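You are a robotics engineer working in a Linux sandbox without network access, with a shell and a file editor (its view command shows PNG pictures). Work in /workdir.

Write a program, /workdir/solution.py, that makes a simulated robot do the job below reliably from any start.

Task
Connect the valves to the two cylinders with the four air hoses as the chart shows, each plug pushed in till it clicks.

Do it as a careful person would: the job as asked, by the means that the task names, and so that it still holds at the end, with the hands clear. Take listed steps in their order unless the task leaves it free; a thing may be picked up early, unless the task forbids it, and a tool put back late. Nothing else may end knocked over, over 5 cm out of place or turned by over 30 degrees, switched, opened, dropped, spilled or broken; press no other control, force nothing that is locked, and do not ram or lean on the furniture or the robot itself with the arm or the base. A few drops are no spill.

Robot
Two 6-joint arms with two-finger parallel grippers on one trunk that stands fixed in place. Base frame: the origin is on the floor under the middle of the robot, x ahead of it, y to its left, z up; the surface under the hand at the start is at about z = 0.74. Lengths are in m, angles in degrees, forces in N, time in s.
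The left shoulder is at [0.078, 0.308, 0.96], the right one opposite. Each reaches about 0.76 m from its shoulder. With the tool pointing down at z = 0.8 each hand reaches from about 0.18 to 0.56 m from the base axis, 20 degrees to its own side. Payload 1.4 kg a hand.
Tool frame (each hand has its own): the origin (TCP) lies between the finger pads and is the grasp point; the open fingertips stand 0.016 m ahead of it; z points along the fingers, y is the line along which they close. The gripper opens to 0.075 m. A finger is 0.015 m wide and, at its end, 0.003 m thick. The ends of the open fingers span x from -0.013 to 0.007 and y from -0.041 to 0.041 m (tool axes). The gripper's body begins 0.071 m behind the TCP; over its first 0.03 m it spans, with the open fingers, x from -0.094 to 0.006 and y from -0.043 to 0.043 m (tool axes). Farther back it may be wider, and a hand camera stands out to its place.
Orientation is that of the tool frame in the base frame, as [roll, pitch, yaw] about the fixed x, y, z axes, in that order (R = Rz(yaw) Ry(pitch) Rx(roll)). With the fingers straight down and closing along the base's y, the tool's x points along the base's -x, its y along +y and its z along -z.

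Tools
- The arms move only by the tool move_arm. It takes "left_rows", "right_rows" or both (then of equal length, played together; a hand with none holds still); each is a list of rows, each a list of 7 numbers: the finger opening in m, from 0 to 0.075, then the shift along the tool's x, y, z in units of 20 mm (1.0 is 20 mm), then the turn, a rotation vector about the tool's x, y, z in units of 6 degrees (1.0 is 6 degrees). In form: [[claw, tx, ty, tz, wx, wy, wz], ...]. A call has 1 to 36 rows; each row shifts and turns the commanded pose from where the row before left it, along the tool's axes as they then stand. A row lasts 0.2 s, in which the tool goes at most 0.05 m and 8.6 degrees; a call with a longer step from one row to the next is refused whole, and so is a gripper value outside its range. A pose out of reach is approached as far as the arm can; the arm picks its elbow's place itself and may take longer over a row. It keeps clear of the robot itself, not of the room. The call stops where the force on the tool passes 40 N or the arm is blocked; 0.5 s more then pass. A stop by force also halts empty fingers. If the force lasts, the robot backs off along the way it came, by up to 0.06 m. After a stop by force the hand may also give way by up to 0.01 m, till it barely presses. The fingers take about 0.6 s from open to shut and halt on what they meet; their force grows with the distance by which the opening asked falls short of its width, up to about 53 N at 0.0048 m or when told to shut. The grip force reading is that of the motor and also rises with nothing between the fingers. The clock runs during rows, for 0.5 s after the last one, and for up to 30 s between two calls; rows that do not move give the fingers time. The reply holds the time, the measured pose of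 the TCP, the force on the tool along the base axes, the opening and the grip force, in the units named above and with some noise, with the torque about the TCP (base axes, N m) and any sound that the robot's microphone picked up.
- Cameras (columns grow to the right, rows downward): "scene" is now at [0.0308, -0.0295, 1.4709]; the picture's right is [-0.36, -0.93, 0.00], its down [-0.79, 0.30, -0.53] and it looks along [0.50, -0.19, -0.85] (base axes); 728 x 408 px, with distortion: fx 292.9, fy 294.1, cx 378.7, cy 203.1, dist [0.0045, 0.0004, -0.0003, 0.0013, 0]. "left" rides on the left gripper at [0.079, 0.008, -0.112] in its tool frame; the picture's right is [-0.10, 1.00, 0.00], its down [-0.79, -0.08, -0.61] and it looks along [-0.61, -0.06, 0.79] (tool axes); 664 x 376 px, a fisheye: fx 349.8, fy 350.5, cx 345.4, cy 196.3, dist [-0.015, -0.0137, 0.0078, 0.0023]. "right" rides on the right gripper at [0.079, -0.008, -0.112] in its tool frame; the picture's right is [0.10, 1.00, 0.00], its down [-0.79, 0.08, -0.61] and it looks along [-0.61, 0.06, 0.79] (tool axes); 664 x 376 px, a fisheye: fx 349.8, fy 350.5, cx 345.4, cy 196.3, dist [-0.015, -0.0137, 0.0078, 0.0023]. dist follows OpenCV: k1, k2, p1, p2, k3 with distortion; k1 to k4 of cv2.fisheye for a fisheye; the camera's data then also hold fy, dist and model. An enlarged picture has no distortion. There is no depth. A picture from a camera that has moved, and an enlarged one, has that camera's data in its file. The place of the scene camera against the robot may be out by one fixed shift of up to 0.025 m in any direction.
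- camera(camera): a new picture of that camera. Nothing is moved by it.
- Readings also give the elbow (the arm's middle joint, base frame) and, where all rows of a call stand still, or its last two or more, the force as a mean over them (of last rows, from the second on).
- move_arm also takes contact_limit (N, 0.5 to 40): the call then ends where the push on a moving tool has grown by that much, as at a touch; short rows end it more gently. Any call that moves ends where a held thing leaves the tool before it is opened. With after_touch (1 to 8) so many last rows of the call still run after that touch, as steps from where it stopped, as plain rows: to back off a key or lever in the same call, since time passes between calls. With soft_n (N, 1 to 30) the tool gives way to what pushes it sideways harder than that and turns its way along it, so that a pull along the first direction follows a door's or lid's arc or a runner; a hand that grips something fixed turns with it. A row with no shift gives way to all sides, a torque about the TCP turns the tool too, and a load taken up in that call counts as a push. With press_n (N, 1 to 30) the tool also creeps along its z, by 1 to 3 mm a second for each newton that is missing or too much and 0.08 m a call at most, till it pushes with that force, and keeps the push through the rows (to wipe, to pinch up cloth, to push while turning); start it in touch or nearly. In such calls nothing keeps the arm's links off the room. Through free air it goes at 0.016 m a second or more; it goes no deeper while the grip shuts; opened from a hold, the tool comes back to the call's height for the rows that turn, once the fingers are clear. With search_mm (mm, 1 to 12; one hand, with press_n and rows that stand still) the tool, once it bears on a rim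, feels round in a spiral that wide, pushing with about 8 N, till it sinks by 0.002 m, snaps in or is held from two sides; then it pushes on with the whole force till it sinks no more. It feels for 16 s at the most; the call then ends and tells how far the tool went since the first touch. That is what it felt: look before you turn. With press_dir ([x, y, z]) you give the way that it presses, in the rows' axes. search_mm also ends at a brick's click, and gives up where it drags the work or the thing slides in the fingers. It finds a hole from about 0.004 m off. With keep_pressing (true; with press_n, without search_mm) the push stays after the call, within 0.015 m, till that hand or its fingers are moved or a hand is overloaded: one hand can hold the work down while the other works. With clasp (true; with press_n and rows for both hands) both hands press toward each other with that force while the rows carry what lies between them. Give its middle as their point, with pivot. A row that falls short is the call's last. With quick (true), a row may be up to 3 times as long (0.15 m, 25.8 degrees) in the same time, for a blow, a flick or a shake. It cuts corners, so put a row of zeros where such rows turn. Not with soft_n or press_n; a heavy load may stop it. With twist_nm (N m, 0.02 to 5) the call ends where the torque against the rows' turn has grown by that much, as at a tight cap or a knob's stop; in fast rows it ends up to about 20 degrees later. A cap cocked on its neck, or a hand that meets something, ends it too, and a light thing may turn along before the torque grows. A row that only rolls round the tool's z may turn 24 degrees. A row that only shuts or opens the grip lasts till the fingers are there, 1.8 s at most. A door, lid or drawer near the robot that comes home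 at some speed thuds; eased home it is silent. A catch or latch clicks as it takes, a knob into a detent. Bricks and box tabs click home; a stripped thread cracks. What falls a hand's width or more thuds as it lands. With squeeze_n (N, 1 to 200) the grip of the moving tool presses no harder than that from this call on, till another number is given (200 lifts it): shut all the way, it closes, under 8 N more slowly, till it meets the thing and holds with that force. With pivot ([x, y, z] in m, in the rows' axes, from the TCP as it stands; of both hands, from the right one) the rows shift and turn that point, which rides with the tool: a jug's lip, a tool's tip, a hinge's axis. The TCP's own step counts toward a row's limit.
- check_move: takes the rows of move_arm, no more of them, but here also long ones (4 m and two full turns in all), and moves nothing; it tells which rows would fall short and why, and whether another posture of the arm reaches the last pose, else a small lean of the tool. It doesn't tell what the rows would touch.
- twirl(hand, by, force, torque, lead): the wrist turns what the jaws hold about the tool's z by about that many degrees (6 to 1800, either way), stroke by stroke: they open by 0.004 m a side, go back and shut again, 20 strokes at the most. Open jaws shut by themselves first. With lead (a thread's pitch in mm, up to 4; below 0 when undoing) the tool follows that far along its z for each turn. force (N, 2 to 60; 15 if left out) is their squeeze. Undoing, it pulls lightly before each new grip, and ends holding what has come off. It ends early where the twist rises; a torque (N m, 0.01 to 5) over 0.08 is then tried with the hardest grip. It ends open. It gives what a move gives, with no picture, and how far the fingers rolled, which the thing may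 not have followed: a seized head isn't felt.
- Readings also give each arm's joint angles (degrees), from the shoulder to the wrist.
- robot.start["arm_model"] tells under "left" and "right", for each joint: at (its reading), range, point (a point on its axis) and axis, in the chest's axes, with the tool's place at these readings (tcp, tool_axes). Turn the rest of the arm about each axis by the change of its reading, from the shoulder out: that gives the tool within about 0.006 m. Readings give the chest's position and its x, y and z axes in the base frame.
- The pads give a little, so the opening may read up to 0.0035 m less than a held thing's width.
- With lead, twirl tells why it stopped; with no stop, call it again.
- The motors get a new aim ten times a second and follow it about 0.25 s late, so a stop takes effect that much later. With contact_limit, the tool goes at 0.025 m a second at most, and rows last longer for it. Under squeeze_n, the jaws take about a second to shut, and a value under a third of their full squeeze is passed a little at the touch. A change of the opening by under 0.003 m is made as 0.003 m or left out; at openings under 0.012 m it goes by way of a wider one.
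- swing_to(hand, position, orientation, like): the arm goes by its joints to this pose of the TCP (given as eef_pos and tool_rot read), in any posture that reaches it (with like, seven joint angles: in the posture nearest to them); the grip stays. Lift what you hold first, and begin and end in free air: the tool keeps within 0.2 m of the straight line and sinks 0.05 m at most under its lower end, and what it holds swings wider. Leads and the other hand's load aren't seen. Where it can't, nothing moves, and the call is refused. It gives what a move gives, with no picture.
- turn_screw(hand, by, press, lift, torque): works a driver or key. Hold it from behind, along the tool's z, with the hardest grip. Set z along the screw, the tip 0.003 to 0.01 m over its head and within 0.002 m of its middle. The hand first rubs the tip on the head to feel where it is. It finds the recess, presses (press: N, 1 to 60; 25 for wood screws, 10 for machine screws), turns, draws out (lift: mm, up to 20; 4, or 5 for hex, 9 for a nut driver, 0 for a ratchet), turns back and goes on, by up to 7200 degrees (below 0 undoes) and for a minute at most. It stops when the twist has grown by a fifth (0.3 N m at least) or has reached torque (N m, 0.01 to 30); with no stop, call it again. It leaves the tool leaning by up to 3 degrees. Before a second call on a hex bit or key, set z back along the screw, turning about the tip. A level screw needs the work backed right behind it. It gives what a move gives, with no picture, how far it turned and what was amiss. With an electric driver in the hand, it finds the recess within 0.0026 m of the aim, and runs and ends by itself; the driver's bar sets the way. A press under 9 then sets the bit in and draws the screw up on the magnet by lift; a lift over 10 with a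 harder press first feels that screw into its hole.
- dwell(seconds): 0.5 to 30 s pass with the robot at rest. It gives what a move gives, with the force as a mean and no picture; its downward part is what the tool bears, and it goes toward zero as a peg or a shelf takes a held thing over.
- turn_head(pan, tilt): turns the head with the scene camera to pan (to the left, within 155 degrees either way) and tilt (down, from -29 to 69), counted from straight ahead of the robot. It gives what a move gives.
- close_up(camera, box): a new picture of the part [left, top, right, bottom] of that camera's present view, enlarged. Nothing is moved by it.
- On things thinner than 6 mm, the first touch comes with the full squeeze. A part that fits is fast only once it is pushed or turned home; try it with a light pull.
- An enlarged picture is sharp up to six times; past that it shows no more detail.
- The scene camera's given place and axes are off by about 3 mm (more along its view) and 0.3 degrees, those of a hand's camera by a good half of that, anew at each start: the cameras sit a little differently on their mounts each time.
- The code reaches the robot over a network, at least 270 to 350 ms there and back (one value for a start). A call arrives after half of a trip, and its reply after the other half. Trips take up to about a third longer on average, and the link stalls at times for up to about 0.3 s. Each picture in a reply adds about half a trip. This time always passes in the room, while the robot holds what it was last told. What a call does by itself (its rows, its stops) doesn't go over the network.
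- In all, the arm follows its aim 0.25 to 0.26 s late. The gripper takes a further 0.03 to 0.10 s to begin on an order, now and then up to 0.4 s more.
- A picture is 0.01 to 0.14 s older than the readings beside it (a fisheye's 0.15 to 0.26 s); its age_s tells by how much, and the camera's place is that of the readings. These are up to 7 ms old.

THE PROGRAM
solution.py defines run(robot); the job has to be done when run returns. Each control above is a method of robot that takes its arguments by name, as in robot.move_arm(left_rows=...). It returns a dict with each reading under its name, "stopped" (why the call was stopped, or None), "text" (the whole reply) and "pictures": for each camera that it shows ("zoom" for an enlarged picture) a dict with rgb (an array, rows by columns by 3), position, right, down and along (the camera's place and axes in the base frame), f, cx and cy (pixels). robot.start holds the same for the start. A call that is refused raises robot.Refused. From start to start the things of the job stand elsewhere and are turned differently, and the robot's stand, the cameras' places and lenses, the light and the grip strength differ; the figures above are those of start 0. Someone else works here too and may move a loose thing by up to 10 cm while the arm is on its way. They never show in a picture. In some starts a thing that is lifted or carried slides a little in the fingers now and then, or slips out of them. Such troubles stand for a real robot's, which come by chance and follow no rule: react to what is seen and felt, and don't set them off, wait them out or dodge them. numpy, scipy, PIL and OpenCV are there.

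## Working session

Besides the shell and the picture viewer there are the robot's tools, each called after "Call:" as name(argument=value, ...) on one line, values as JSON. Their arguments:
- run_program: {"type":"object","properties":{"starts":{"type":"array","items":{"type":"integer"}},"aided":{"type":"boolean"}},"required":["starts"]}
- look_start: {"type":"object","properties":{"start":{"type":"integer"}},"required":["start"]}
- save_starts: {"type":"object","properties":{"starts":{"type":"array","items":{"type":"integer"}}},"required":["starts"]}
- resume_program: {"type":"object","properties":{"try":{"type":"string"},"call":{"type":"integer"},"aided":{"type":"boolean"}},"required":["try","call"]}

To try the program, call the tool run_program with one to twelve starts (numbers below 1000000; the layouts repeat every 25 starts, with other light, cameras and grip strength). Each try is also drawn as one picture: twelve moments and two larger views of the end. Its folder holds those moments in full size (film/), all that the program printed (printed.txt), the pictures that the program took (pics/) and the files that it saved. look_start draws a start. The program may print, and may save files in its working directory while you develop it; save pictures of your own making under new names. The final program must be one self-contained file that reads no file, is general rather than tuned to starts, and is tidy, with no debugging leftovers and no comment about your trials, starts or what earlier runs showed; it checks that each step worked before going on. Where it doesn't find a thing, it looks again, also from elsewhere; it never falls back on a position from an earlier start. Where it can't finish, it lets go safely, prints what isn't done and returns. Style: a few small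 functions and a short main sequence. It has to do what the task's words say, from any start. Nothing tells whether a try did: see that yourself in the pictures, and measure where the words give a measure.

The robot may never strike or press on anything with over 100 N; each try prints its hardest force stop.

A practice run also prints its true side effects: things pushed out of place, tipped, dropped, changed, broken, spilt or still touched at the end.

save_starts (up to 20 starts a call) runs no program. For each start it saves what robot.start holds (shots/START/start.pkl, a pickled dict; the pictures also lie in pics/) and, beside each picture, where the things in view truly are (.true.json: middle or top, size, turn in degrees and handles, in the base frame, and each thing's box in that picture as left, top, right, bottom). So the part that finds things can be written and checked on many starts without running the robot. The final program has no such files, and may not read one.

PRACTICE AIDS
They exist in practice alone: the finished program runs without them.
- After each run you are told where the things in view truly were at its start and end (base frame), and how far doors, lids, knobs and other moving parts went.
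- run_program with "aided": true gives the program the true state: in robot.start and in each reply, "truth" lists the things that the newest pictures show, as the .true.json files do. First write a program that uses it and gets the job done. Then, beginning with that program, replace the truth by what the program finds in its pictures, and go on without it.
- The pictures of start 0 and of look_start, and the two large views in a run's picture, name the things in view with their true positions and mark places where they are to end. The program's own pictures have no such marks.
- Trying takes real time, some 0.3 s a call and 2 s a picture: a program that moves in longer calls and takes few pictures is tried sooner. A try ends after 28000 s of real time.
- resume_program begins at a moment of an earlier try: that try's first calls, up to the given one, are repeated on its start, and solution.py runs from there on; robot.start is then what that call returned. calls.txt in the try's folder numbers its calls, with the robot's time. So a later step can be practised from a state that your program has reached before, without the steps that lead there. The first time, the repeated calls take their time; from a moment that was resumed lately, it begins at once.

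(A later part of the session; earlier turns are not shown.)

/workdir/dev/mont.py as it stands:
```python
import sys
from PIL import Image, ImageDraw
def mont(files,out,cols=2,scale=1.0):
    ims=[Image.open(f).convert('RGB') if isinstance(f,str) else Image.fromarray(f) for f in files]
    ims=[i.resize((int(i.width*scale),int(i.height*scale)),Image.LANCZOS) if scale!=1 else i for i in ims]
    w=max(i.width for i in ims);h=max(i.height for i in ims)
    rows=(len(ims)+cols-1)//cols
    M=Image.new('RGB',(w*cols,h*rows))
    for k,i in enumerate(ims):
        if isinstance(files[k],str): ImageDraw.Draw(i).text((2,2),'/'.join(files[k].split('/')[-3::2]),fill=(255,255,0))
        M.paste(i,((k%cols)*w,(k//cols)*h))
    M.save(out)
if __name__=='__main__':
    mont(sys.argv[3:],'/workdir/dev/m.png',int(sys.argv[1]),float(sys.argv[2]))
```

```bash
cd /workdir && cat src/f_job.py src/z_debug.py dev/build.sh dev/shim.py
```

```text
# ---------------------------------------------------------------- the job

# Points on the fingers, the gripper's body and the camera, in the hand's frame.
HAND_SHAPE = np.vstack(
    [grid(np.linspace(-0.006 - 0.7 * back, 0.007, 5), np.array([-1, 0, 1]) * (0.019 + 0.25 * back), [0.014 - back])
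     for back in np.arange(0, 0.085, 0.01)]
    + [grid(np.linspace(-0.094, 0.006, 6), span(0.043, 0.0215), [-0.071]),
       grid([0.065, 0.095], span(0.025, 0.025), [-0.10, -0.13])])
HOSE_GRIPS = [tool((0, 0, 0.008), yaw, 10) for yaw in (180, 0)]

# The end of a hose that is to go into a port. anchor is the port that holds its other end, if any;
# side is 1 if the hose trails to its left, else -1; room tells the distance from the other hoses.
End = collections.namedtuple("End", "colour port anchor side room")


def clear_of_rig(hand):
    points = apply(hand, HAND_SHAPE)[:, None]
    outside = np.maximum(RIG_BOXES[..., 0] - points, points - RIG_BOXES[..., 1]).clip(0)
    return norm(outside, axis=2).min() > 0.002


class Job:
    def __init__(self, robot):
        self.robot = robot
        self.arms = [Arm(robot, "left"), Arm(robot, "right")]
        self.rig = np.eye(4)        # as the head camera sees it
        self.head = None
        self.chart = {}
        self.plugged = set()

    def turn_head(self, pan, tilt):
        self.robot.turn_head(pan=pan, tilt=tilt)
        self.head = self.robot.camera(camera="scene")["pictures"]["scene"]

    def look(self, point, width):
        """A view from the head that is so wide at this point."""
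        whole = View(self.head, self.rig)
        times = whole.grey.shape[1] / (width * whole.scale(np.array(point)))
        return View(close_up(self.robot, "scene", whole.axes @ (point - whole.eye), times), self.rig)

    def survey(self):
        """Finds the rig and reads the chart; then each hand finds the rig for itself."""
        for arm in self.arms:
            arm.park()
        for pan, tilt in ((0, 55), (8, 50), (-8, 50)):
            self.turn_head(pan, tilt)
            self.rig = np.eye(4)
            self.rig, hits = find_rig(self.look((0.52, 0, TABLE_Z), 1.2))
            log("rig", show(self.rig), round(hits))  #D
            self.chart = read_chart(self.look((0.25, 0, 0.15), 0.75)) if hits > 300 else {}
            if self.chart:
                break
        require(self.chart, "the rig or the chart can't be made out")
        for arm, name in zip(self.arms, "BC"):
            arm.origin, port = self.rig, port_pose(name)
            for back in (0.08, 0.11, 0.06):
                arm.travel(tool((-back, 0.9 * port[1, 3], SAFE_Z - 0.02), 0, 25), SAFE_Z)
                seen, hits = find_port(arm.look(port[:3, 3], 1.3), name, port, 0.045, 6)
                log(arm.side, show(inv(port) @ seen), round(hits))  #D
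                if hits > 300:
                    arm.origin = arm.origin @ frame(arm.pose[:3, 3] - apply(port @ inv(seen), arm.pose[:3, 3]))
                    arm.skew = frame((0, 0, 0), *angles(seen))
                    break
            arm.park()
            require(hits > 300, f"the {arm.side} hand's camera can't make out the ports")

    def see_table(self):
        table = Table([self.look((-0.07, y, 0), 0.78) for y in (0.28, -0.28)])
        save_table(table)  #D
        return table

    def arms_for(self, port):
        """The arms that can plug into a port, the nearer one first."""
        hand = port_pose(port) @ inv(TIP) @ GRIP
        return sorted((arm for arm in self.arms if arm.reaches(shifted(hand, (0.02, 0, 0.01)))),
                      key=lambda arm: -arm.sign * (arm.origin @ hand)[1, 3])

    def grips(self, plug, port, grips):
        """The arms and grips that can take a plug as it lies, the best first."""
        arms = self.arms_for(port)
        arms += [arm for arm in self.arms if arm not in arms]
        return ((arm, grip) for grip in grips for arm in arms if clear_of_rig(plug @ grip)
                and all(arm.reaches(raised(plug @ frame(yaw=yaw) @ grip, height))
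                        for yaw, height in ((-8, 0), (8, 0), (0, SAFE_Z - 0.02))))

    def lay_out(self, end, arm, grip, behind=0.0):
        """Lays the held end down in a free place, turned so that the next grip gets further.

        behind is how far behind the plug the hose is held.
        """
        taker = self.arms_for(end.port)[0] if grip is GRIP else arm
        x, turn = (-0.12, 45) if end.anchor else (-0.11, 10) if grip is GRIP else (-0.165, 120)
        y = PORT_Y[end.anchor] - end.side * 0.27 if end.anchor else 0
        area = np.vstack([FINGER_PRINTS, grid(np.linspace(-0.03, behind + TIP_X, 6), [0], [0])])

        def cost(place):
            return (norm(place[:2, 3] - (x, y + end.side * behind))
                    + abs(end.side * angles(place)[0] + turn) / 1000
                    - 5 * min(end.room(apply(place, area)), 0.02))

        def possible(place):
            apart = norm(place[:2, 3] - (-NUT_X, PORT_Y[end.anchor])) if end.anchor else None
            return ((not apart or abs(apart + 0.8 * behind - HOSE_SPAN) < 0.02)
                    and all(arm.reaches(raised(place @ grip, height)) for height in (0, 0.1))
                    and taker.reaches(place @ GRIP))

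        places = [frame((x, y + dy, LYING_Z), -end.side * turn) for x, dy, turn
                  in grid(np.arange(-0.18, -0.07, 0.015), span(0.16, 0.01), range(10, 170, 10))]
        place = next(filter(possible, sorted(places, key=cost)), None)
        require(place is not None, "there is no place to lay the plug")
        log("  lay", show(place), round(end.room(apply(place, area)), 3))  #D
        carry(arm, raised(place @ grip, 0.02))
        set_down(arm)

    def fetch(self, end, path):
        """Draws a plug that can't be gripped into the open by its hose."""
        along = np.r_[0, norm(np.diff(path, axis=0), axis=1).cumsum()]
        holds = []
        for behind in np.arange(0.04, min(along[-1] - 0.01, 0.16), 0.01):
            front, here, back = interp1d(along, path, axis=0)(behind + span(0.01, 0.01))
            hold = frame((*here[:2], LYING_Z), np.degrees(np.arctan2(*(front - back)[1::-1])))
            holds.append((behind - 10 * min(end.room(apply(hold, FINGER_PRINTS)), 0.012), behind, hold))
        for _, behind, hold in sorted(holds, key=lambda each: each[0]):
            for arm, grip in self.grips(hold, end.port, HOSE_GRIPS):
                log("fetch", end.colour, arm.side, show(hold), behind)  #D
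                pick_hose(arm, raised(hold @ grip, -0.006))
                return self.lay_out(end, arm, grip, behind)
        raise Setback("it can't be gripped")

    def rake(self, end, path):
        """Brings a plug that hangs over the table's edge back up: its hose slides round a finger."""
        y, way = PORT_Y[end.anchor], -end.side
        start = path[np.abs(path[:, 0] + 0.15).argmin()]
        leaning = frame(roll=way * 25) @ tool((0, 0, 0), 0, 10)
        hands = [frame(position, -way * yaw) @ leaning for position, yaw in (
            ((*start[:2], 0.03), 0), ((-0.165, start[1] + way * 0.05, 0.035), 10),
            ((-0.16, y + way * 0.2, 0.045), 25), ((-0.11, y + way * 0.28, 0.045), 25),
            ((-0.11, y + way * 0.3, SAFE_Z), 25))]
        arm = next((arm for arm in self.arms if all(map(arm.reaches, hands))), None)
        require(arm, "its plug hangs out of reach")
        log("rake", end.colour, arm.side, start)  #D
        arm.travel(hands[0], SAFE_Z, opening=0.04)
        arm.move(*hands[1:], contact_limit=SNAG_N + 4)

    def bring_to_port(self, end, arm):
        """The first plug goes a little past its port, which draws the second one into the open."""
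        try:
            if not end.anchor:
                y = 1.15 * end.side * min(end.side * PORT_Y[end.port], 0)
                ways = (frame((x, y - end.side * past, CARRY_Z - 0.012), -end.side * 35) @ GRIP
                        for past in (0.04, 0, -0.04) for x in (-0.1, -0.14))
                carry(arm, next(filter(arm.reaches, ways), arm.pose))
            plug_in(arm, end.port)
            self.plugged.add(end.port)
        finally:
            if arm.holding:
                self.lay_out(end, arm, GRIP)

    def advance(self, table, end, by_hose):
        """One step with this end of a hose: lays it where it is easier to take, or plugs it in."""
        if end.port in table.ports(end.colour) and not by_hose:
            arm = self.arms_for(end.port)[0]
            pick_plug(arm, end.colour, port_pose(end.port) @ frame((-0.025, 0, 0)), GRIP, end.room)
            draw_out(arm)
            return self.bring_to_port(end, arm)
        plug, path = table.loose_end(end.colour, end.side, end.anchor)
        ways = [] if by_hose or plug is None else self.grips(plug, end.port, [GRIP, *OTHER_GRIPS])
        for arm, grip in ways:
            log("pick", end.colour, arm.side, show(plug), "fwd" if grip is GRIP else show(grip), "for", end.port)  #D
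            pick_plug(arm, end.colour, plug, grip, end.room)
            if grip is GRIP and arm in self.arms_for(end.port):
                return self.bring_to_port(end, arm)
            return self.lay_out(end, arm, grip)
        hangs = end.anchor and plug is None and path[0, 0] < table.edge + 0.015
        return self.rake(end, path) if hangs else self.fetch(end, path)

    def clear_hands(self):
        for arm in self.arms:
            for _ in range(3):
                try:
                    if arm.holding:
                        set_down(arm)
                    arm.park()
                    break
                except Setback as setback:
                    print(setback)
                    arm.release()

    def connect(self, colour):
        """Plugs in a hose, first at the port that is farther from the side where it lies."""
        table, setbacks = self.see_table(), 0
        side = table.points(table.hoses[colour])[:, 1].sum()
        ports = sorted(self.chart[colour], key=lambda name: side * PORT_Y[name])
        for _ in range(16):
            self.plugged -= set(ports) - table.ports(colour)
            port, other = sorted(ports, key=lambda name: name in self.plugged)
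            if port in self.plugged or setbacks > 4:
                return
            end = End(colour, port, other if other in self.plugged else None,
                      np.sign(PORT_Y[other] - PORT_Y[port]), table.room(colour))
            try:
                self.advance(table, end, by_hose=setbacks in (2, 4))
                setbacks = 0
            except Setback as setback:
                print(f"The {colour} hose: {setback}.")
                setbacks += 1
            self.clear_hands()
            table = self.see_table()


def run(robot):
    robot = Counted(robot)  #D
    job = Job(robot)
    try:
        job.survey()
        for colour in COLOURS:
            job.connect(colour)
    except Setback as setback:
        print(setback)
    empty = [port for port in PORT_Y if port not in job.plugged]
    print(f"Not done: no hose in port {', '.join(empty)}." if empty else "All eight plugs clicked in.")


np.set_printoptions(precision=4,suppress=True,linewidth=200)
CALLS=[0]
def show(p): return f"{(p[:3,3]*1000).round(1)} {angles(p).round(1)}"
def log(*a):
    import builtins
    with open('log.txt','a') as f: builtins.print(f'{CALLS[0]:3d}',*a,file=f)
def print(*a):
    import builtins
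    log('!!',*a);builtins.print(CALLS[0],*a)
class Counted:
    def __init__(s,r): s.r=r;s.start=r.start;s.Refused=r.Refused
    def __getattr__(s,n):
        def f(**k):
            CALLS[0]+=1
            r=getattr(s.r,n)(**k)
            odd=[l for l in r['text'].split('\n') if not l.startswith(('left','right','chest','head','t:','stops so far'))]
            if odd and n=='move_arm': log('     >>',odd,r['left_wrist_force'],r['right_wrist_force'])
            return r
        return f
def save_table(t):
    im=np.ascontiguousarray((t.view.rgb.clip(0,1.27)**0.7*200).astype(np.uint8))
    for c in COLOURS:
        cv2.drawContours(im,cv2.findContours(np.uint8(t.hoses[c]),cv2.RETR_LIST,cv2.CHAIN_APPROX_NONE)[0],-1,dict(blue=(0,255,255),black=(0,160,0),yellow=(255,255,0),red=(255,0,0))[c])
        for p in t.plugs[c]:
            a,b=t.view.project(apply(p,[(0,0,0),(0.035,0,0)])).astype(int);cv2.line(im,a,b,(255,0,255),2)
    cv2.imwrite(f'table_{CALLS[0]:04d}.jpg',im[...,::-1])
def _rec(name):
    import pickle
    fn=globals()[name]
    def g(view,*a):
        r=fn(view,*a)
        d=dict(view.__dict__);d['rgb']=cv2.imencode('.png',(d['rgb']*128).clip(0,255).round().astype(np.uint8))[1];del d['grey']
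        pickle.dump((d,a,r),open(f'rec_{CALLS[0]:04d}_{name}.pkl','wb'));return r
    globals()[name]=g
for _n in('find_loose_plug','find_held_plug','find_port'):_rec(_n)
#!/bin/bash
# build.sh [final] [extra file]
cd /workdir
if [ "$1" = final ]; then cat src/[a-y]*.py | grep -v '#D$' > solution.py; else cat src/*.py $1 > solution.py; fi
python3 -c "import runpy;runpy.run_path('solution.py')" && wc -l solution.py
def resumed(robot,rig=None,origins=None):
    for c in ('left','right','scene'): robot.start['pictures'].update(robot.camera(camera=c)['pictures'])
    job=Job(Counted(robot))
    if rig is None: job.survey()
    else:
        job.head=robot.start['pictures']['scene'];job.rig=rig
        for a,o in zip(job.arms,origins): a.origin=o
    return job
```

```bash
cd /workdir && cat dev/t16.py dev/util.py dev/t12.py; ls runs | tail -30; ls runs/008* | head -30
```

```text
from util import *
g=lib();globals().update(g)
R=pickle.load(open('dev/rigs.pkl','rb'));print(type(R),list(R)[:3])
runs=sorted(glob.glob('runs/00[89]_*'),key=lambda r:int(r.split('start')[1]))
L=[];Rr=[]
for r in runs:
    fs=sorted(glob.glob(r+'/pics/*zoom.png'))
    key=[k for k in R if str(k)==r or str(k)==r.split('start')[1] or str(k).endswith(os.path.basename(r))]
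    rig=R[key[0]]
    rig=rig[0] if isinstance(rig,tuple) else rig
    vs=[View(load(f),rig) for f in fs]
    for side,out in((1,L),(-1,Rr)):
        P=grid(np.arange(0.34,-0.25,-0.0013),side*0.38-np.arange(-0.21,0.21,0.0013),[0.004]);h=len(np.arange(0.34,-0.25,-0.0013));P=P.reshape(h,-1,3)
        im=np.zeros(P.shape)
        for v in sorted(vs,key=lambda v:v.f):
            l=np.dstack([sample(v.rgb[...,k],v.project(P)) for k in range(3)]);ok=np.isfinite(l);im[ok]=l[ok]
        im=np.ascontiguousarray((im.clip(0,1.27)**0.7*200).astype(np.uint8));cv2.putText(im,r.split('start')[1],(5,25),0,0.8,(255,0,255),2)
        out.append(im)
mont(L,'dev/m0.png',8,0.75);mont(Rr,'dev/m1.png',8,0.75)
import numpy as np, json, cv2, glob, sys, os, pickle
from PIL import Image
sys.path.insert(0,'/workdir/dev')
from mont import mont
np.set_printoptions(precision=4,suppress=True,linewidth=200)
def load(f):
    f=glob.glob(f)[0]
    p=json.load(open(f[:-4]+'.json'))
    for k in('position','right','down','along','dist'):
        if k in p:p[k]=np.array(p[k])
    p['rgb']=np.array(Image.open(f).convert('RGB'));return p
def ray(p,uv):
    uv=np.asarray(uv,float)
    x=(uv[...,0]-p['cx'])/p['f'];y=(uv[...,1]-p['cy'])/p.get('fy',p['f'])
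    return x[...,None]*p['right']+y[...,None]*p['down']+p['along']
def onplane(p,uv,val,ax=2):
    d=ray(p,uv);return p['position']+d*((val-p['position'][ax])/d[...,ax])[...,None]
def lib(*names):
    g={}
    for f in sorted(glob.glob('/workdir/src/[a-y]*.py')): exec(compile(open(f).read(),f,'exec'),g)
    return g
def canvas(v,gain=200,gamma=0.7):
    return np.ascontiguousarray((v.rgb.clip(0,1.27)**gamma*gain).clip(0,255).astype(np.uint8))
def dots(im,px,col=(255,0,0),r=1):
    for u in np.asarray(px).reshape(-1,2):
        if np.isfinite(u).all() and abs(u).max()<5000: cv2.circle(im,tuple(int(round(x*16)) for x in u),int(r*16),col,-1,cv2.LINE_AA,4)
def rec(g,f):
    d,a,r=pickle.load(open(f,'rb'));v=g['View'].__new__(g['View']);v.__dict__.update(d)
    v.rgb=cv2.imdecode(d['rgb'],1).astype(np.float32)/128;v.grey=v.rgb.min(2);return v,a,r
from util import *
import re
g=lib();globals().update(g)
def tables(run):
    L=open(run+'/log.txt').read();m=[l for l in L.split('\n') if ' rig ' in l][-1]
    n=[float(x) for x in re.findall(r'-?\d+\.\d*',m)];rig=frame(np.array(n[:3])/1000,n[3])
    fs=[f for f in sorted(glob.glob(run+'/pics/*zoom.png'),key=lambda f:int(os.path.basename(f).split('_')[0])) if json.load(open(f[:-4]+'.json'))['position'][2]>1.3]
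    names=sorted(glob.glob(run+'/table_*'));fs=fs[-2*len(names):]
    for k,nm in enumerate(names): yield nm,(lambda k=k:Table([View(load(f),rig) for f in fs[2*k:2*k+2]]))
if __name__=='__main__':
    so=g['search_outline']
    def spy(*a):
        r=so(*a);S.append(round(float(r[0][1]),2));return r
    g['search_outline']=spy
    for run in sys.argv[1:]:
        for k,(nm,T) in enumerate(tables(run)):
            if k not in (1,2,3,10,14,20,26): continue
            S=[];t=T();print(nm[5:],round(t.edge,3),{c[:3]:(len(t.plugs[c]),''.join(t.ports(c))) for c in COLOURS},S)
018_start21
019_start21
020_start21
021_start21
022_start21
023_start21
024_start1
024_start16
024_start21
024_start5
025_start21
026_start21
027_start21
028_start21
029_start1
029_start11
029_start16
029_start2
029_start21
029_start3
029_start5
029_start7
030_start10
030_start11
030_start12
030_start17
030_start18
030_start19
030_start2
030_start22
runs/008_start0:
calls.txt
film
film.png
pics
printed.txt
solution.py
truth.json

runs/008_start1:
calls.txt
film
film.png
pics
printed.txt
solution.py
truth.json

runs/008_start10:
calls.txt
film
film.png
pics
printed.txt
solution.py
truth.json

runs/008_start11:
calls.txt
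film
```

View /workdir/dev/m1.png

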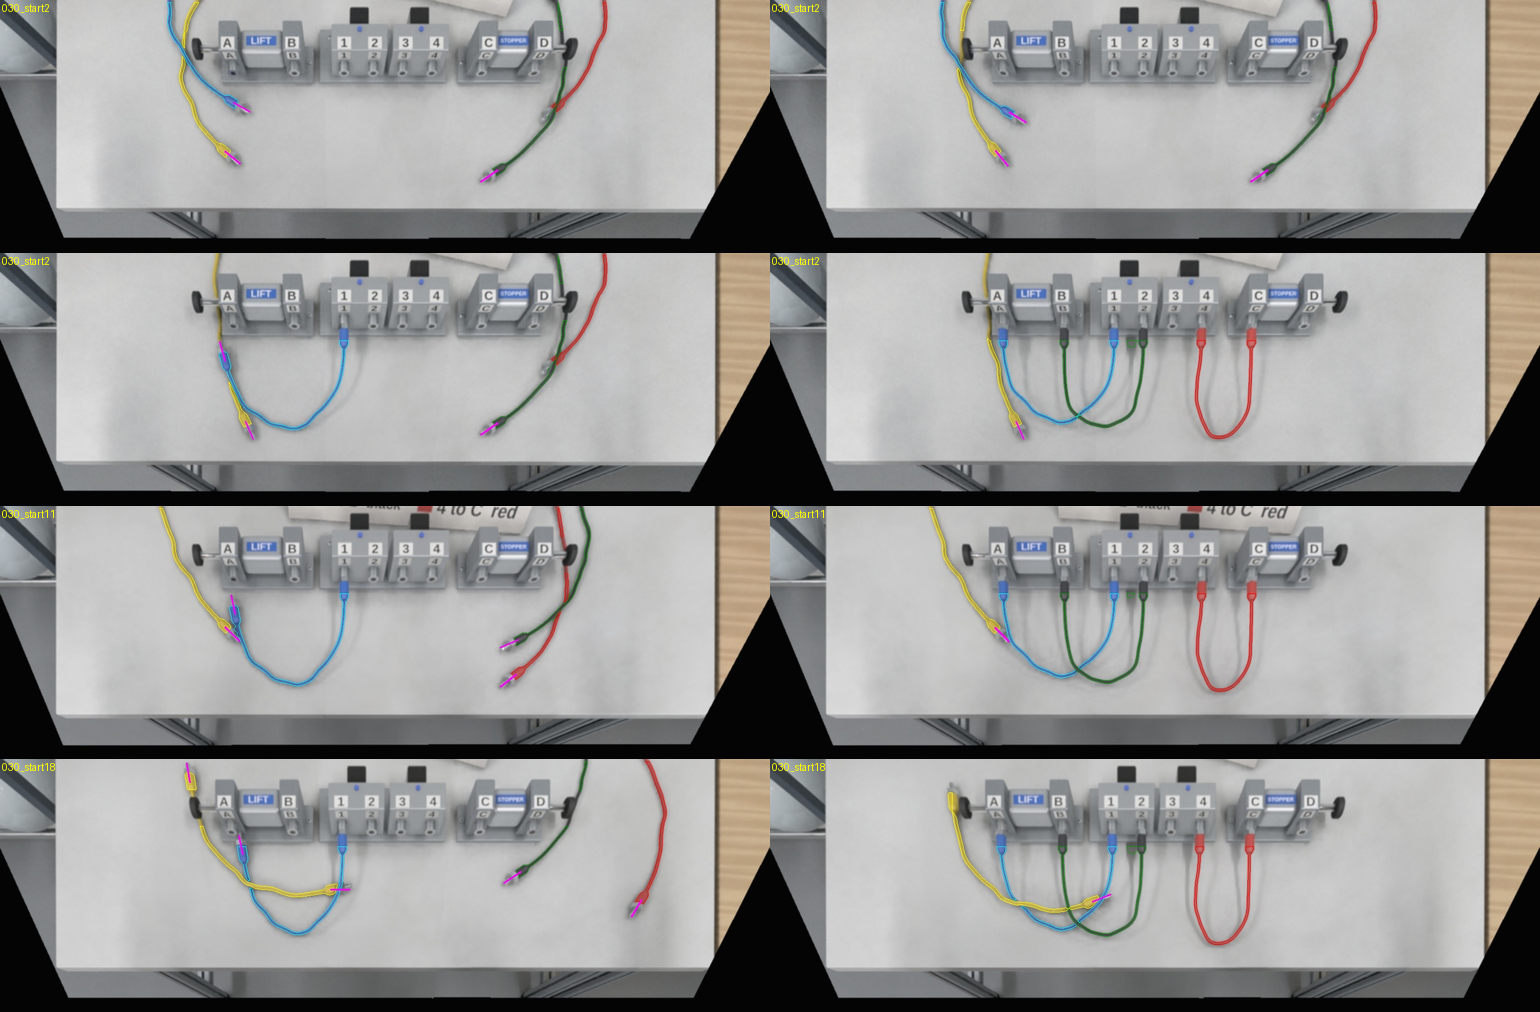

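View /workdir/dev/m0.png

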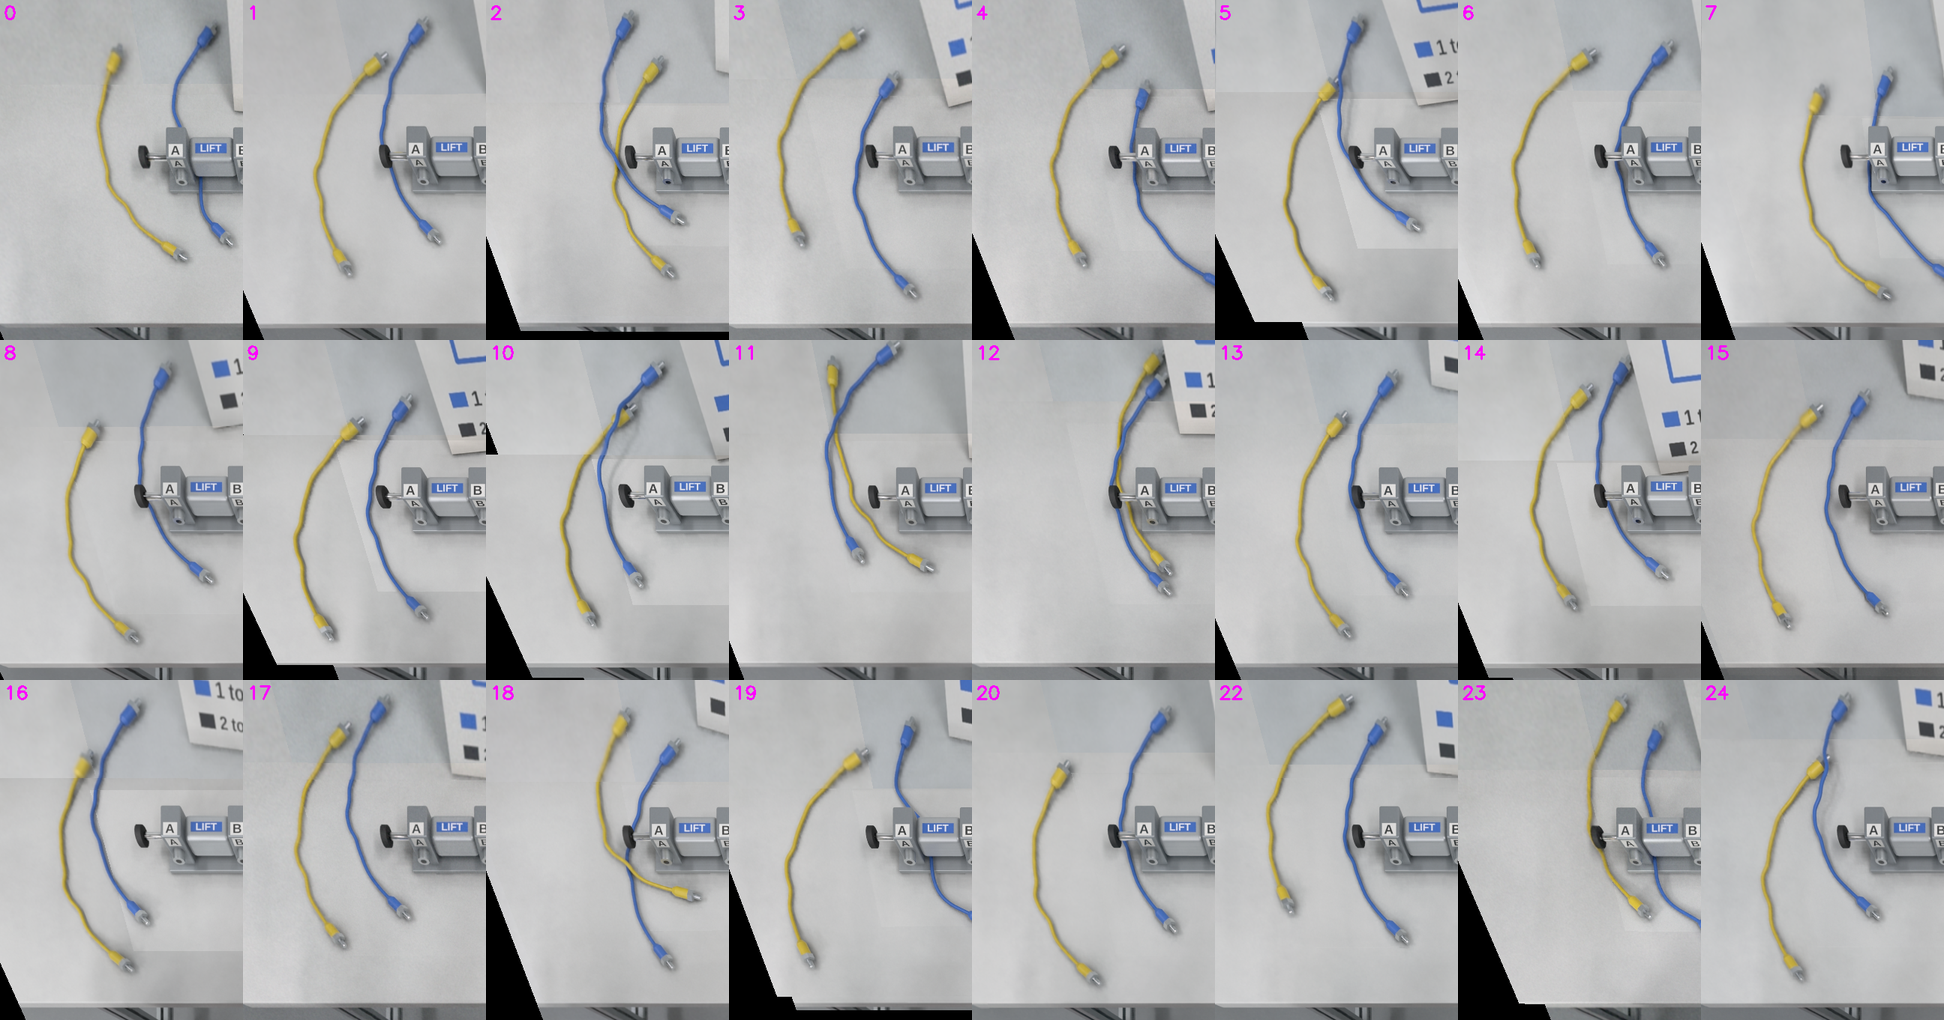

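```bash
cd /workdir && PYTHONPATH=dev python3 dev/t16.py; cp dev/m0.png dev/all_left.png; cp dev/m1.png dev/all_right.png; ls runs/008_start0/pics; cat runs/008_start0/truth.json | head -c 2500
```

```text
000_left.json
000_left.png
000_right.json
000_right.png
000_scene.json
000_scene.png
005_scene.json
005_scene.png
006_zoom.json
006_zoom.png
007_zoom.json
007_zoom.png
008_zoom.json
008_zoom.png
009_zoom.json
009_zoom.png
010_zoom.json
010_zoom.png
011_zoom.json
011_zoom.png
[{"name": "blue air hose", "centre": [0.582, 0.168, 0.747], "corners": [[0.425, 0.13, 0.748], [0.737, 0.153, 0.748], [0.737, 0.153, 0.748], [0.425, 0.13, 0.748]], "top_z": 0.753}, {"name": "blue hose plug", "centre": [0.408, 0.113, 0.749], "size": [0.02, 0.017, 0.05], "yaw": 134.0, "tilt": 91, "foot_top_z": [0.74, 0.758]}, {"name": "blue hose plug", "centre": [0.756, 0.138, 0.749], "size": [0.02, 0.017, 0.05], "yaw": -126.0, "tilt": 91, "foot_top_z": [0.74, 0.758]}, {"name": "black air hose", "centre": [0.569, -0.488, 0.744], "corners": [[0.408, -0.482, 0.749], [0.714, -0.421, 0.749], [0.714, -0.421, 0.749], [0.408, -0.482, 0.749]], "top_z": 0.749}, {"name": "black hose plug", "centre": [0.387, -0.47, 0.749], "size": [0.02, 0.017, 0.05], "yaw": 61.0, "tilt": 90, "foot_top_z": [0.74, 0.758]}, {"name": "black hose plug", "centre": [0.73, -0.402, 0.749], "size": [0.02, 0.017, 0.05], "yaw": -39.0, "tilt": 90, "foot_top_z": [0.74, 0.758]}, {"name": "yellow air hose", "centre": [0.53, 0.297, 0.744], "corners": [[0.392, 0.216, 0.749], [0.69, 0.307, 0.749], [0.69, 0.307, 0.749], [0.392, 0.216, 0.749]], "top_z": 0.749}, {"name": "yellow hose plug", "centre": [0.379, 0.195, 0.749], "size": [0.02, 0.017, 0.05], "yaw": 147.0, "tilt": 90, "foot_top_z": [0.74, 0.758]}, {"name": "yellow hose plug", "centre": [0.713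, 0.298, 0.749], "size": [0.02, 0.017, 0.05], "yaw": -113.0, "tilt": 90, "foot_top_z": [0.74, 0.758]}, {"name": "red air hose", "centre": [0.481, -0.556, 0.744], "corners": [[0.641, -0.548, 0.749], [0.641, -0.548, 0.749], [0.334, -0.491, 0.749], [0.334, -0.491, 0.749]], "top_z": 0.749}, {"name": "red hose plug", "centre": [0.319, -0.473, 0.749], "size": [0.02, 0.017, 0.05], "yaw": 39.0, "tilt": 90, "foot_top_z": [0.74, 0.758]}, {"name": "red hose plug", "centre": [0.662, -0.537, 0.749], "size": [0.02, 0.017, 0.05], "yaw": -60.0, "tilt": 90, "foot_top_z": [0.74, 0.758]}]Traceback (most recent call last):
  File "/workdir/dev/t16.py", line 1, in <module>
    from util import *
  File "/workdir/dev/util.py", line 1, in <module>
    import numpy as np, json, cv2, glob, sys, os, pickle
ModuleNotFoundError: No module named 'cv2'
```

View /workdir/dev/m1.png

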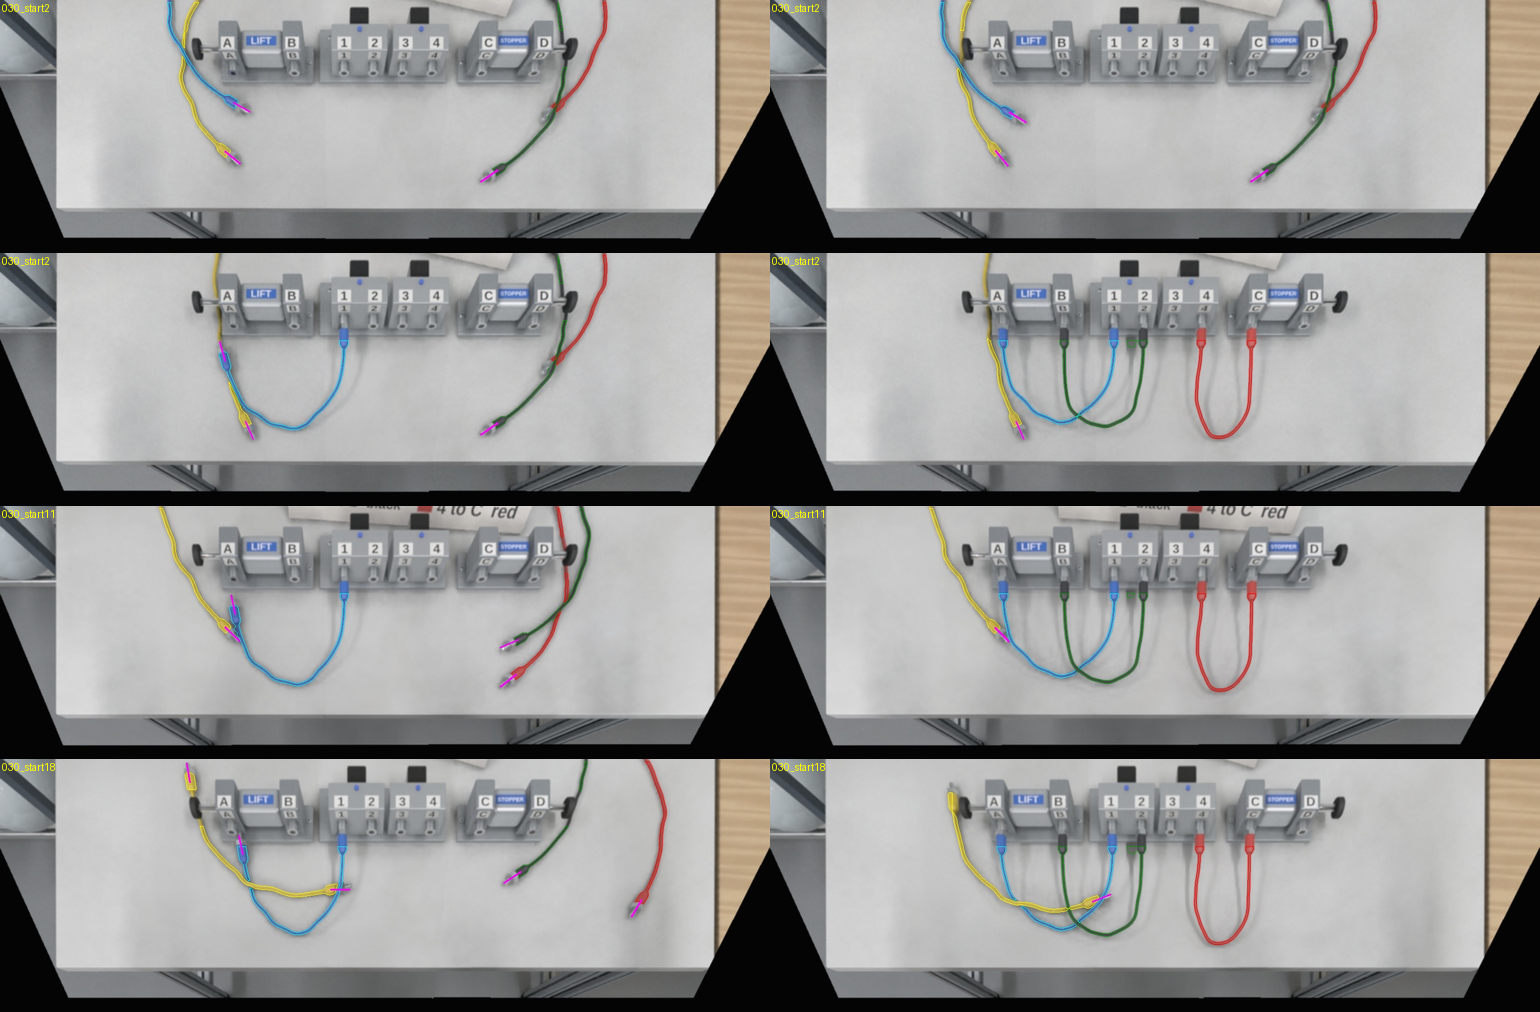

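```bash
cd /workdir && python3 dev/t16.py; cp dev/m0.png dev/all_left.png; cp dev/m1.png dev/all_right.png
```

```text
<class 'dict'> ['/workdir/runs/008_start0', '/workdir/runs/008_start1', '/workdir/runs/008_start2']
```

View /workdir/dev/all_right.png

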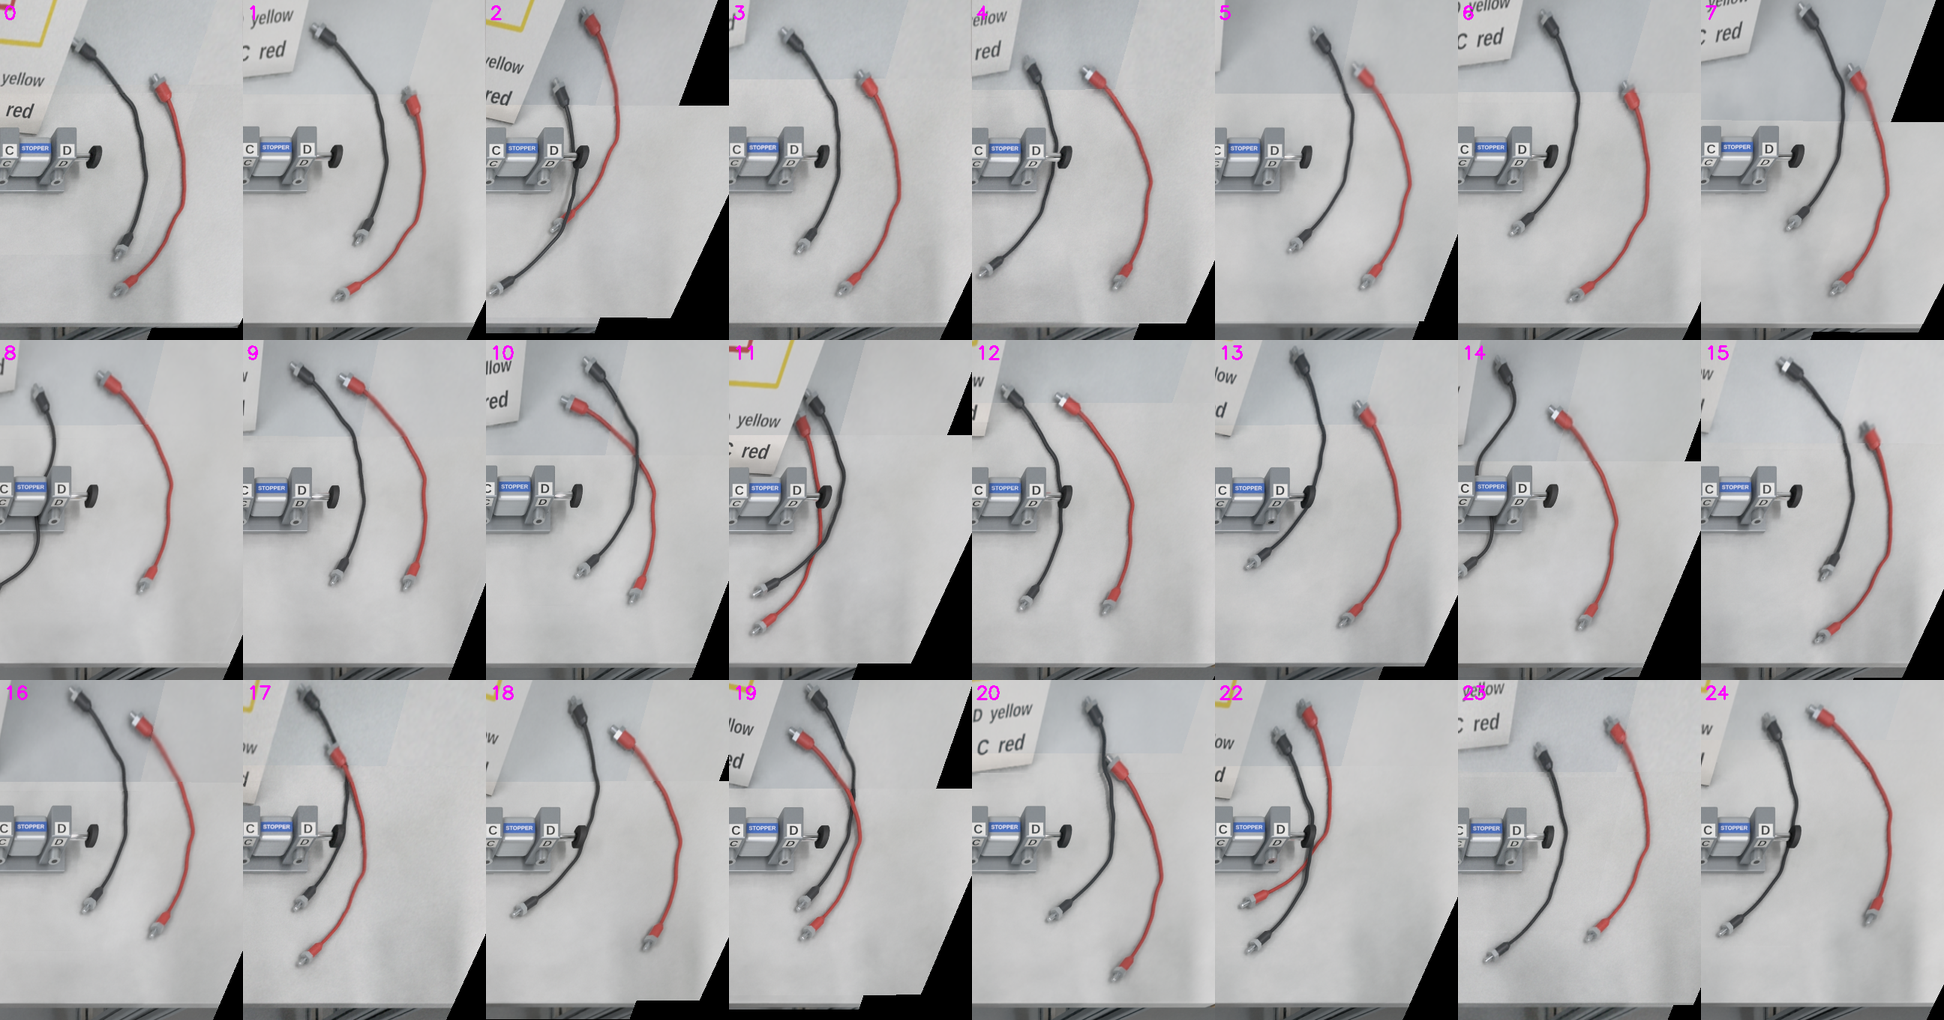

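```bash
cd /workdir && cat dev/steps.sh; for s in 10 19 22; do echo == $s; sh dev/steps.sh runs/030_start$s | grep -A14 -m1 'pick yellow' | cut -c1-130; ls runs/030_start$s | grep table | tail -7 | tr '\n' ' '; done
```

```text
for r in "$@"; do echo "== $r"; grep -E "pick|fetch|rake|!!|backed|draw out" $r/log.txt | sed -E 's/ +/ /g; s/ 8.7\]/]/; s/ 0\. 0\.\]/]/; s/\[ 1\. 0\. 12.\] \[ -0\. ([0-9]+)\. 180\.\]/rev\1/; s/\.[0-9]//g' | cut -c1-90; done
== 10
274 pick yellow left [-142 423] [-115.] rev15 for D
288 pick yellow left [-174 12] [-80.] fwd for D
302 pick yellow right [-105 -13] [-20.] fwd for D
333 pick yellow right [-171 3] [65.] fwd for 3
363 !! All eight plugs clicked in.
table_0242.jpg table_0272.jpg table_0274.jpg table_0288.jpg table_0302.jpg table_0333.jpg table_0363.jpg == 19
230 pick yellow left [-130 457] [-155.] rev15 for D
244 pick yellow left [-156 10] [-95.] fwd for D
258 !! The yellow hose: it is not in sight.
260 !! The yellow hose: it is not in sight.
262 !! The yellow hose: it is not in sight.
264 !! The yellow hose: it is not in sight.
266 !! The yellow hose: it is not in sight.
268 !! Not done: no hose in port A, 3, 4, C, D.
table_0244.jpg table_0258.jpg table_0260.jpg table_0262.jpg table_0264.jpg table_0266.jpg table_0268.jpg == 22
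296 pick yellow left [-36 468] [-155.] rev15 for D
310 pick yellow left [-152 -4] [-100.] fwd for D
324 pick yellow right [-135 -25] [-35.] fwd for D
349 draw out [52 -2 -5] [-0. 6 0] [ 0 0 -0]
368 pick yellow right [-164 14.] [65.] fwd for 3
377 backed out
399 !! All eight plugs clicked in.
table_0263.jpg table_0294.jpg table_0296.jpg table_0310.jpg table_0324.jpg table_0368.jpg table_0399.jpg 
```

```bash
cd /workdir && python3 dev/mont.py 2 0.6 runs/030_start10/table_0288.jpg runs/030_start10/table_0302.jpg runs/030_start22/table_0310.jpg runs/030_start22/table_0324.jpg runs/030_start19/table_0244.jpg runs/030_start19/table_0258.jpg runs/030_start10/table_0333.jpg runs/030_start10/table_0363.jpg; grep -h -B1 -A8 'pick yellow left' runs/030_start{10,22,19}/log.txt | grep -E 'pick|lay|>>' | cut -c1-150
```

```text
274 pick yellow left [-142.2  423.8    8.7] [-115.    0.    0.] [ 1.  0. 12.] [ -0.  15. 180.] for D
282   lay [-165.     0.     8.7] [-120.    0.    0.] 0.022
288 pick yellow left [-174.8   12.7    8.7] [-80.   0.   0.] fwd for D
296   lay [-105.   -10.     8.7] [-10.   0.   0.] 0.023
298      >> ["stopped in row 1 (left hand): the force on the tool changed by as much as was asked; the commanded pose now lies on the row's line, as f
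302 pick yellow right [-105.7  -13.9    8.7] [-20.   0.   0.] fwd for D
296 pick yellow left [-36.4 468.5   8.7] [-155.    0.    0.] [ 1.  0. 12.] [ -0.  15. 180.] for D
304   lay [-165.   -10.     8.7] [-130.    0.    0.] 0.026
310 pick yellow left [-152.9   -4.8    8.7] [-100.    0.    0.] fwd for D
318   lay [-120.   -10.     8.7] [-10.   0.   0.] 0.02
320      >> ["stopped in row 1 (left hand): the force on the tool changed by as much as was asked; the commanded pose now lies on the row's line, as f
324 pick yellow right [-135.2  -25.5    8.7] [-35.   0.   0.] fwd for D
230 pick yellow left [-130.1  457.4    8.7] [-155.    0.    0.] [ 1.  0. 12.] [ -0.  15. 180.] for D
238   lay [-165.   -10.     8.7] [-130.    0.    0.] 0.026
244 pick yellow left [-156.7   10.8    8.7] [-95.   0.   0.] fwd for D
252   lay [-120.   -10.     8.7] [-10.   0.   0.] 0.021
255      >> ['heard: thud, thud'] [0.4, 0.3, -0.5] [-0.1, 0.2, -0.1]
256      >> ['heard: thud'] [0.0, -1.5, -0.7] [-0.8, 0.0, -0.2]
```

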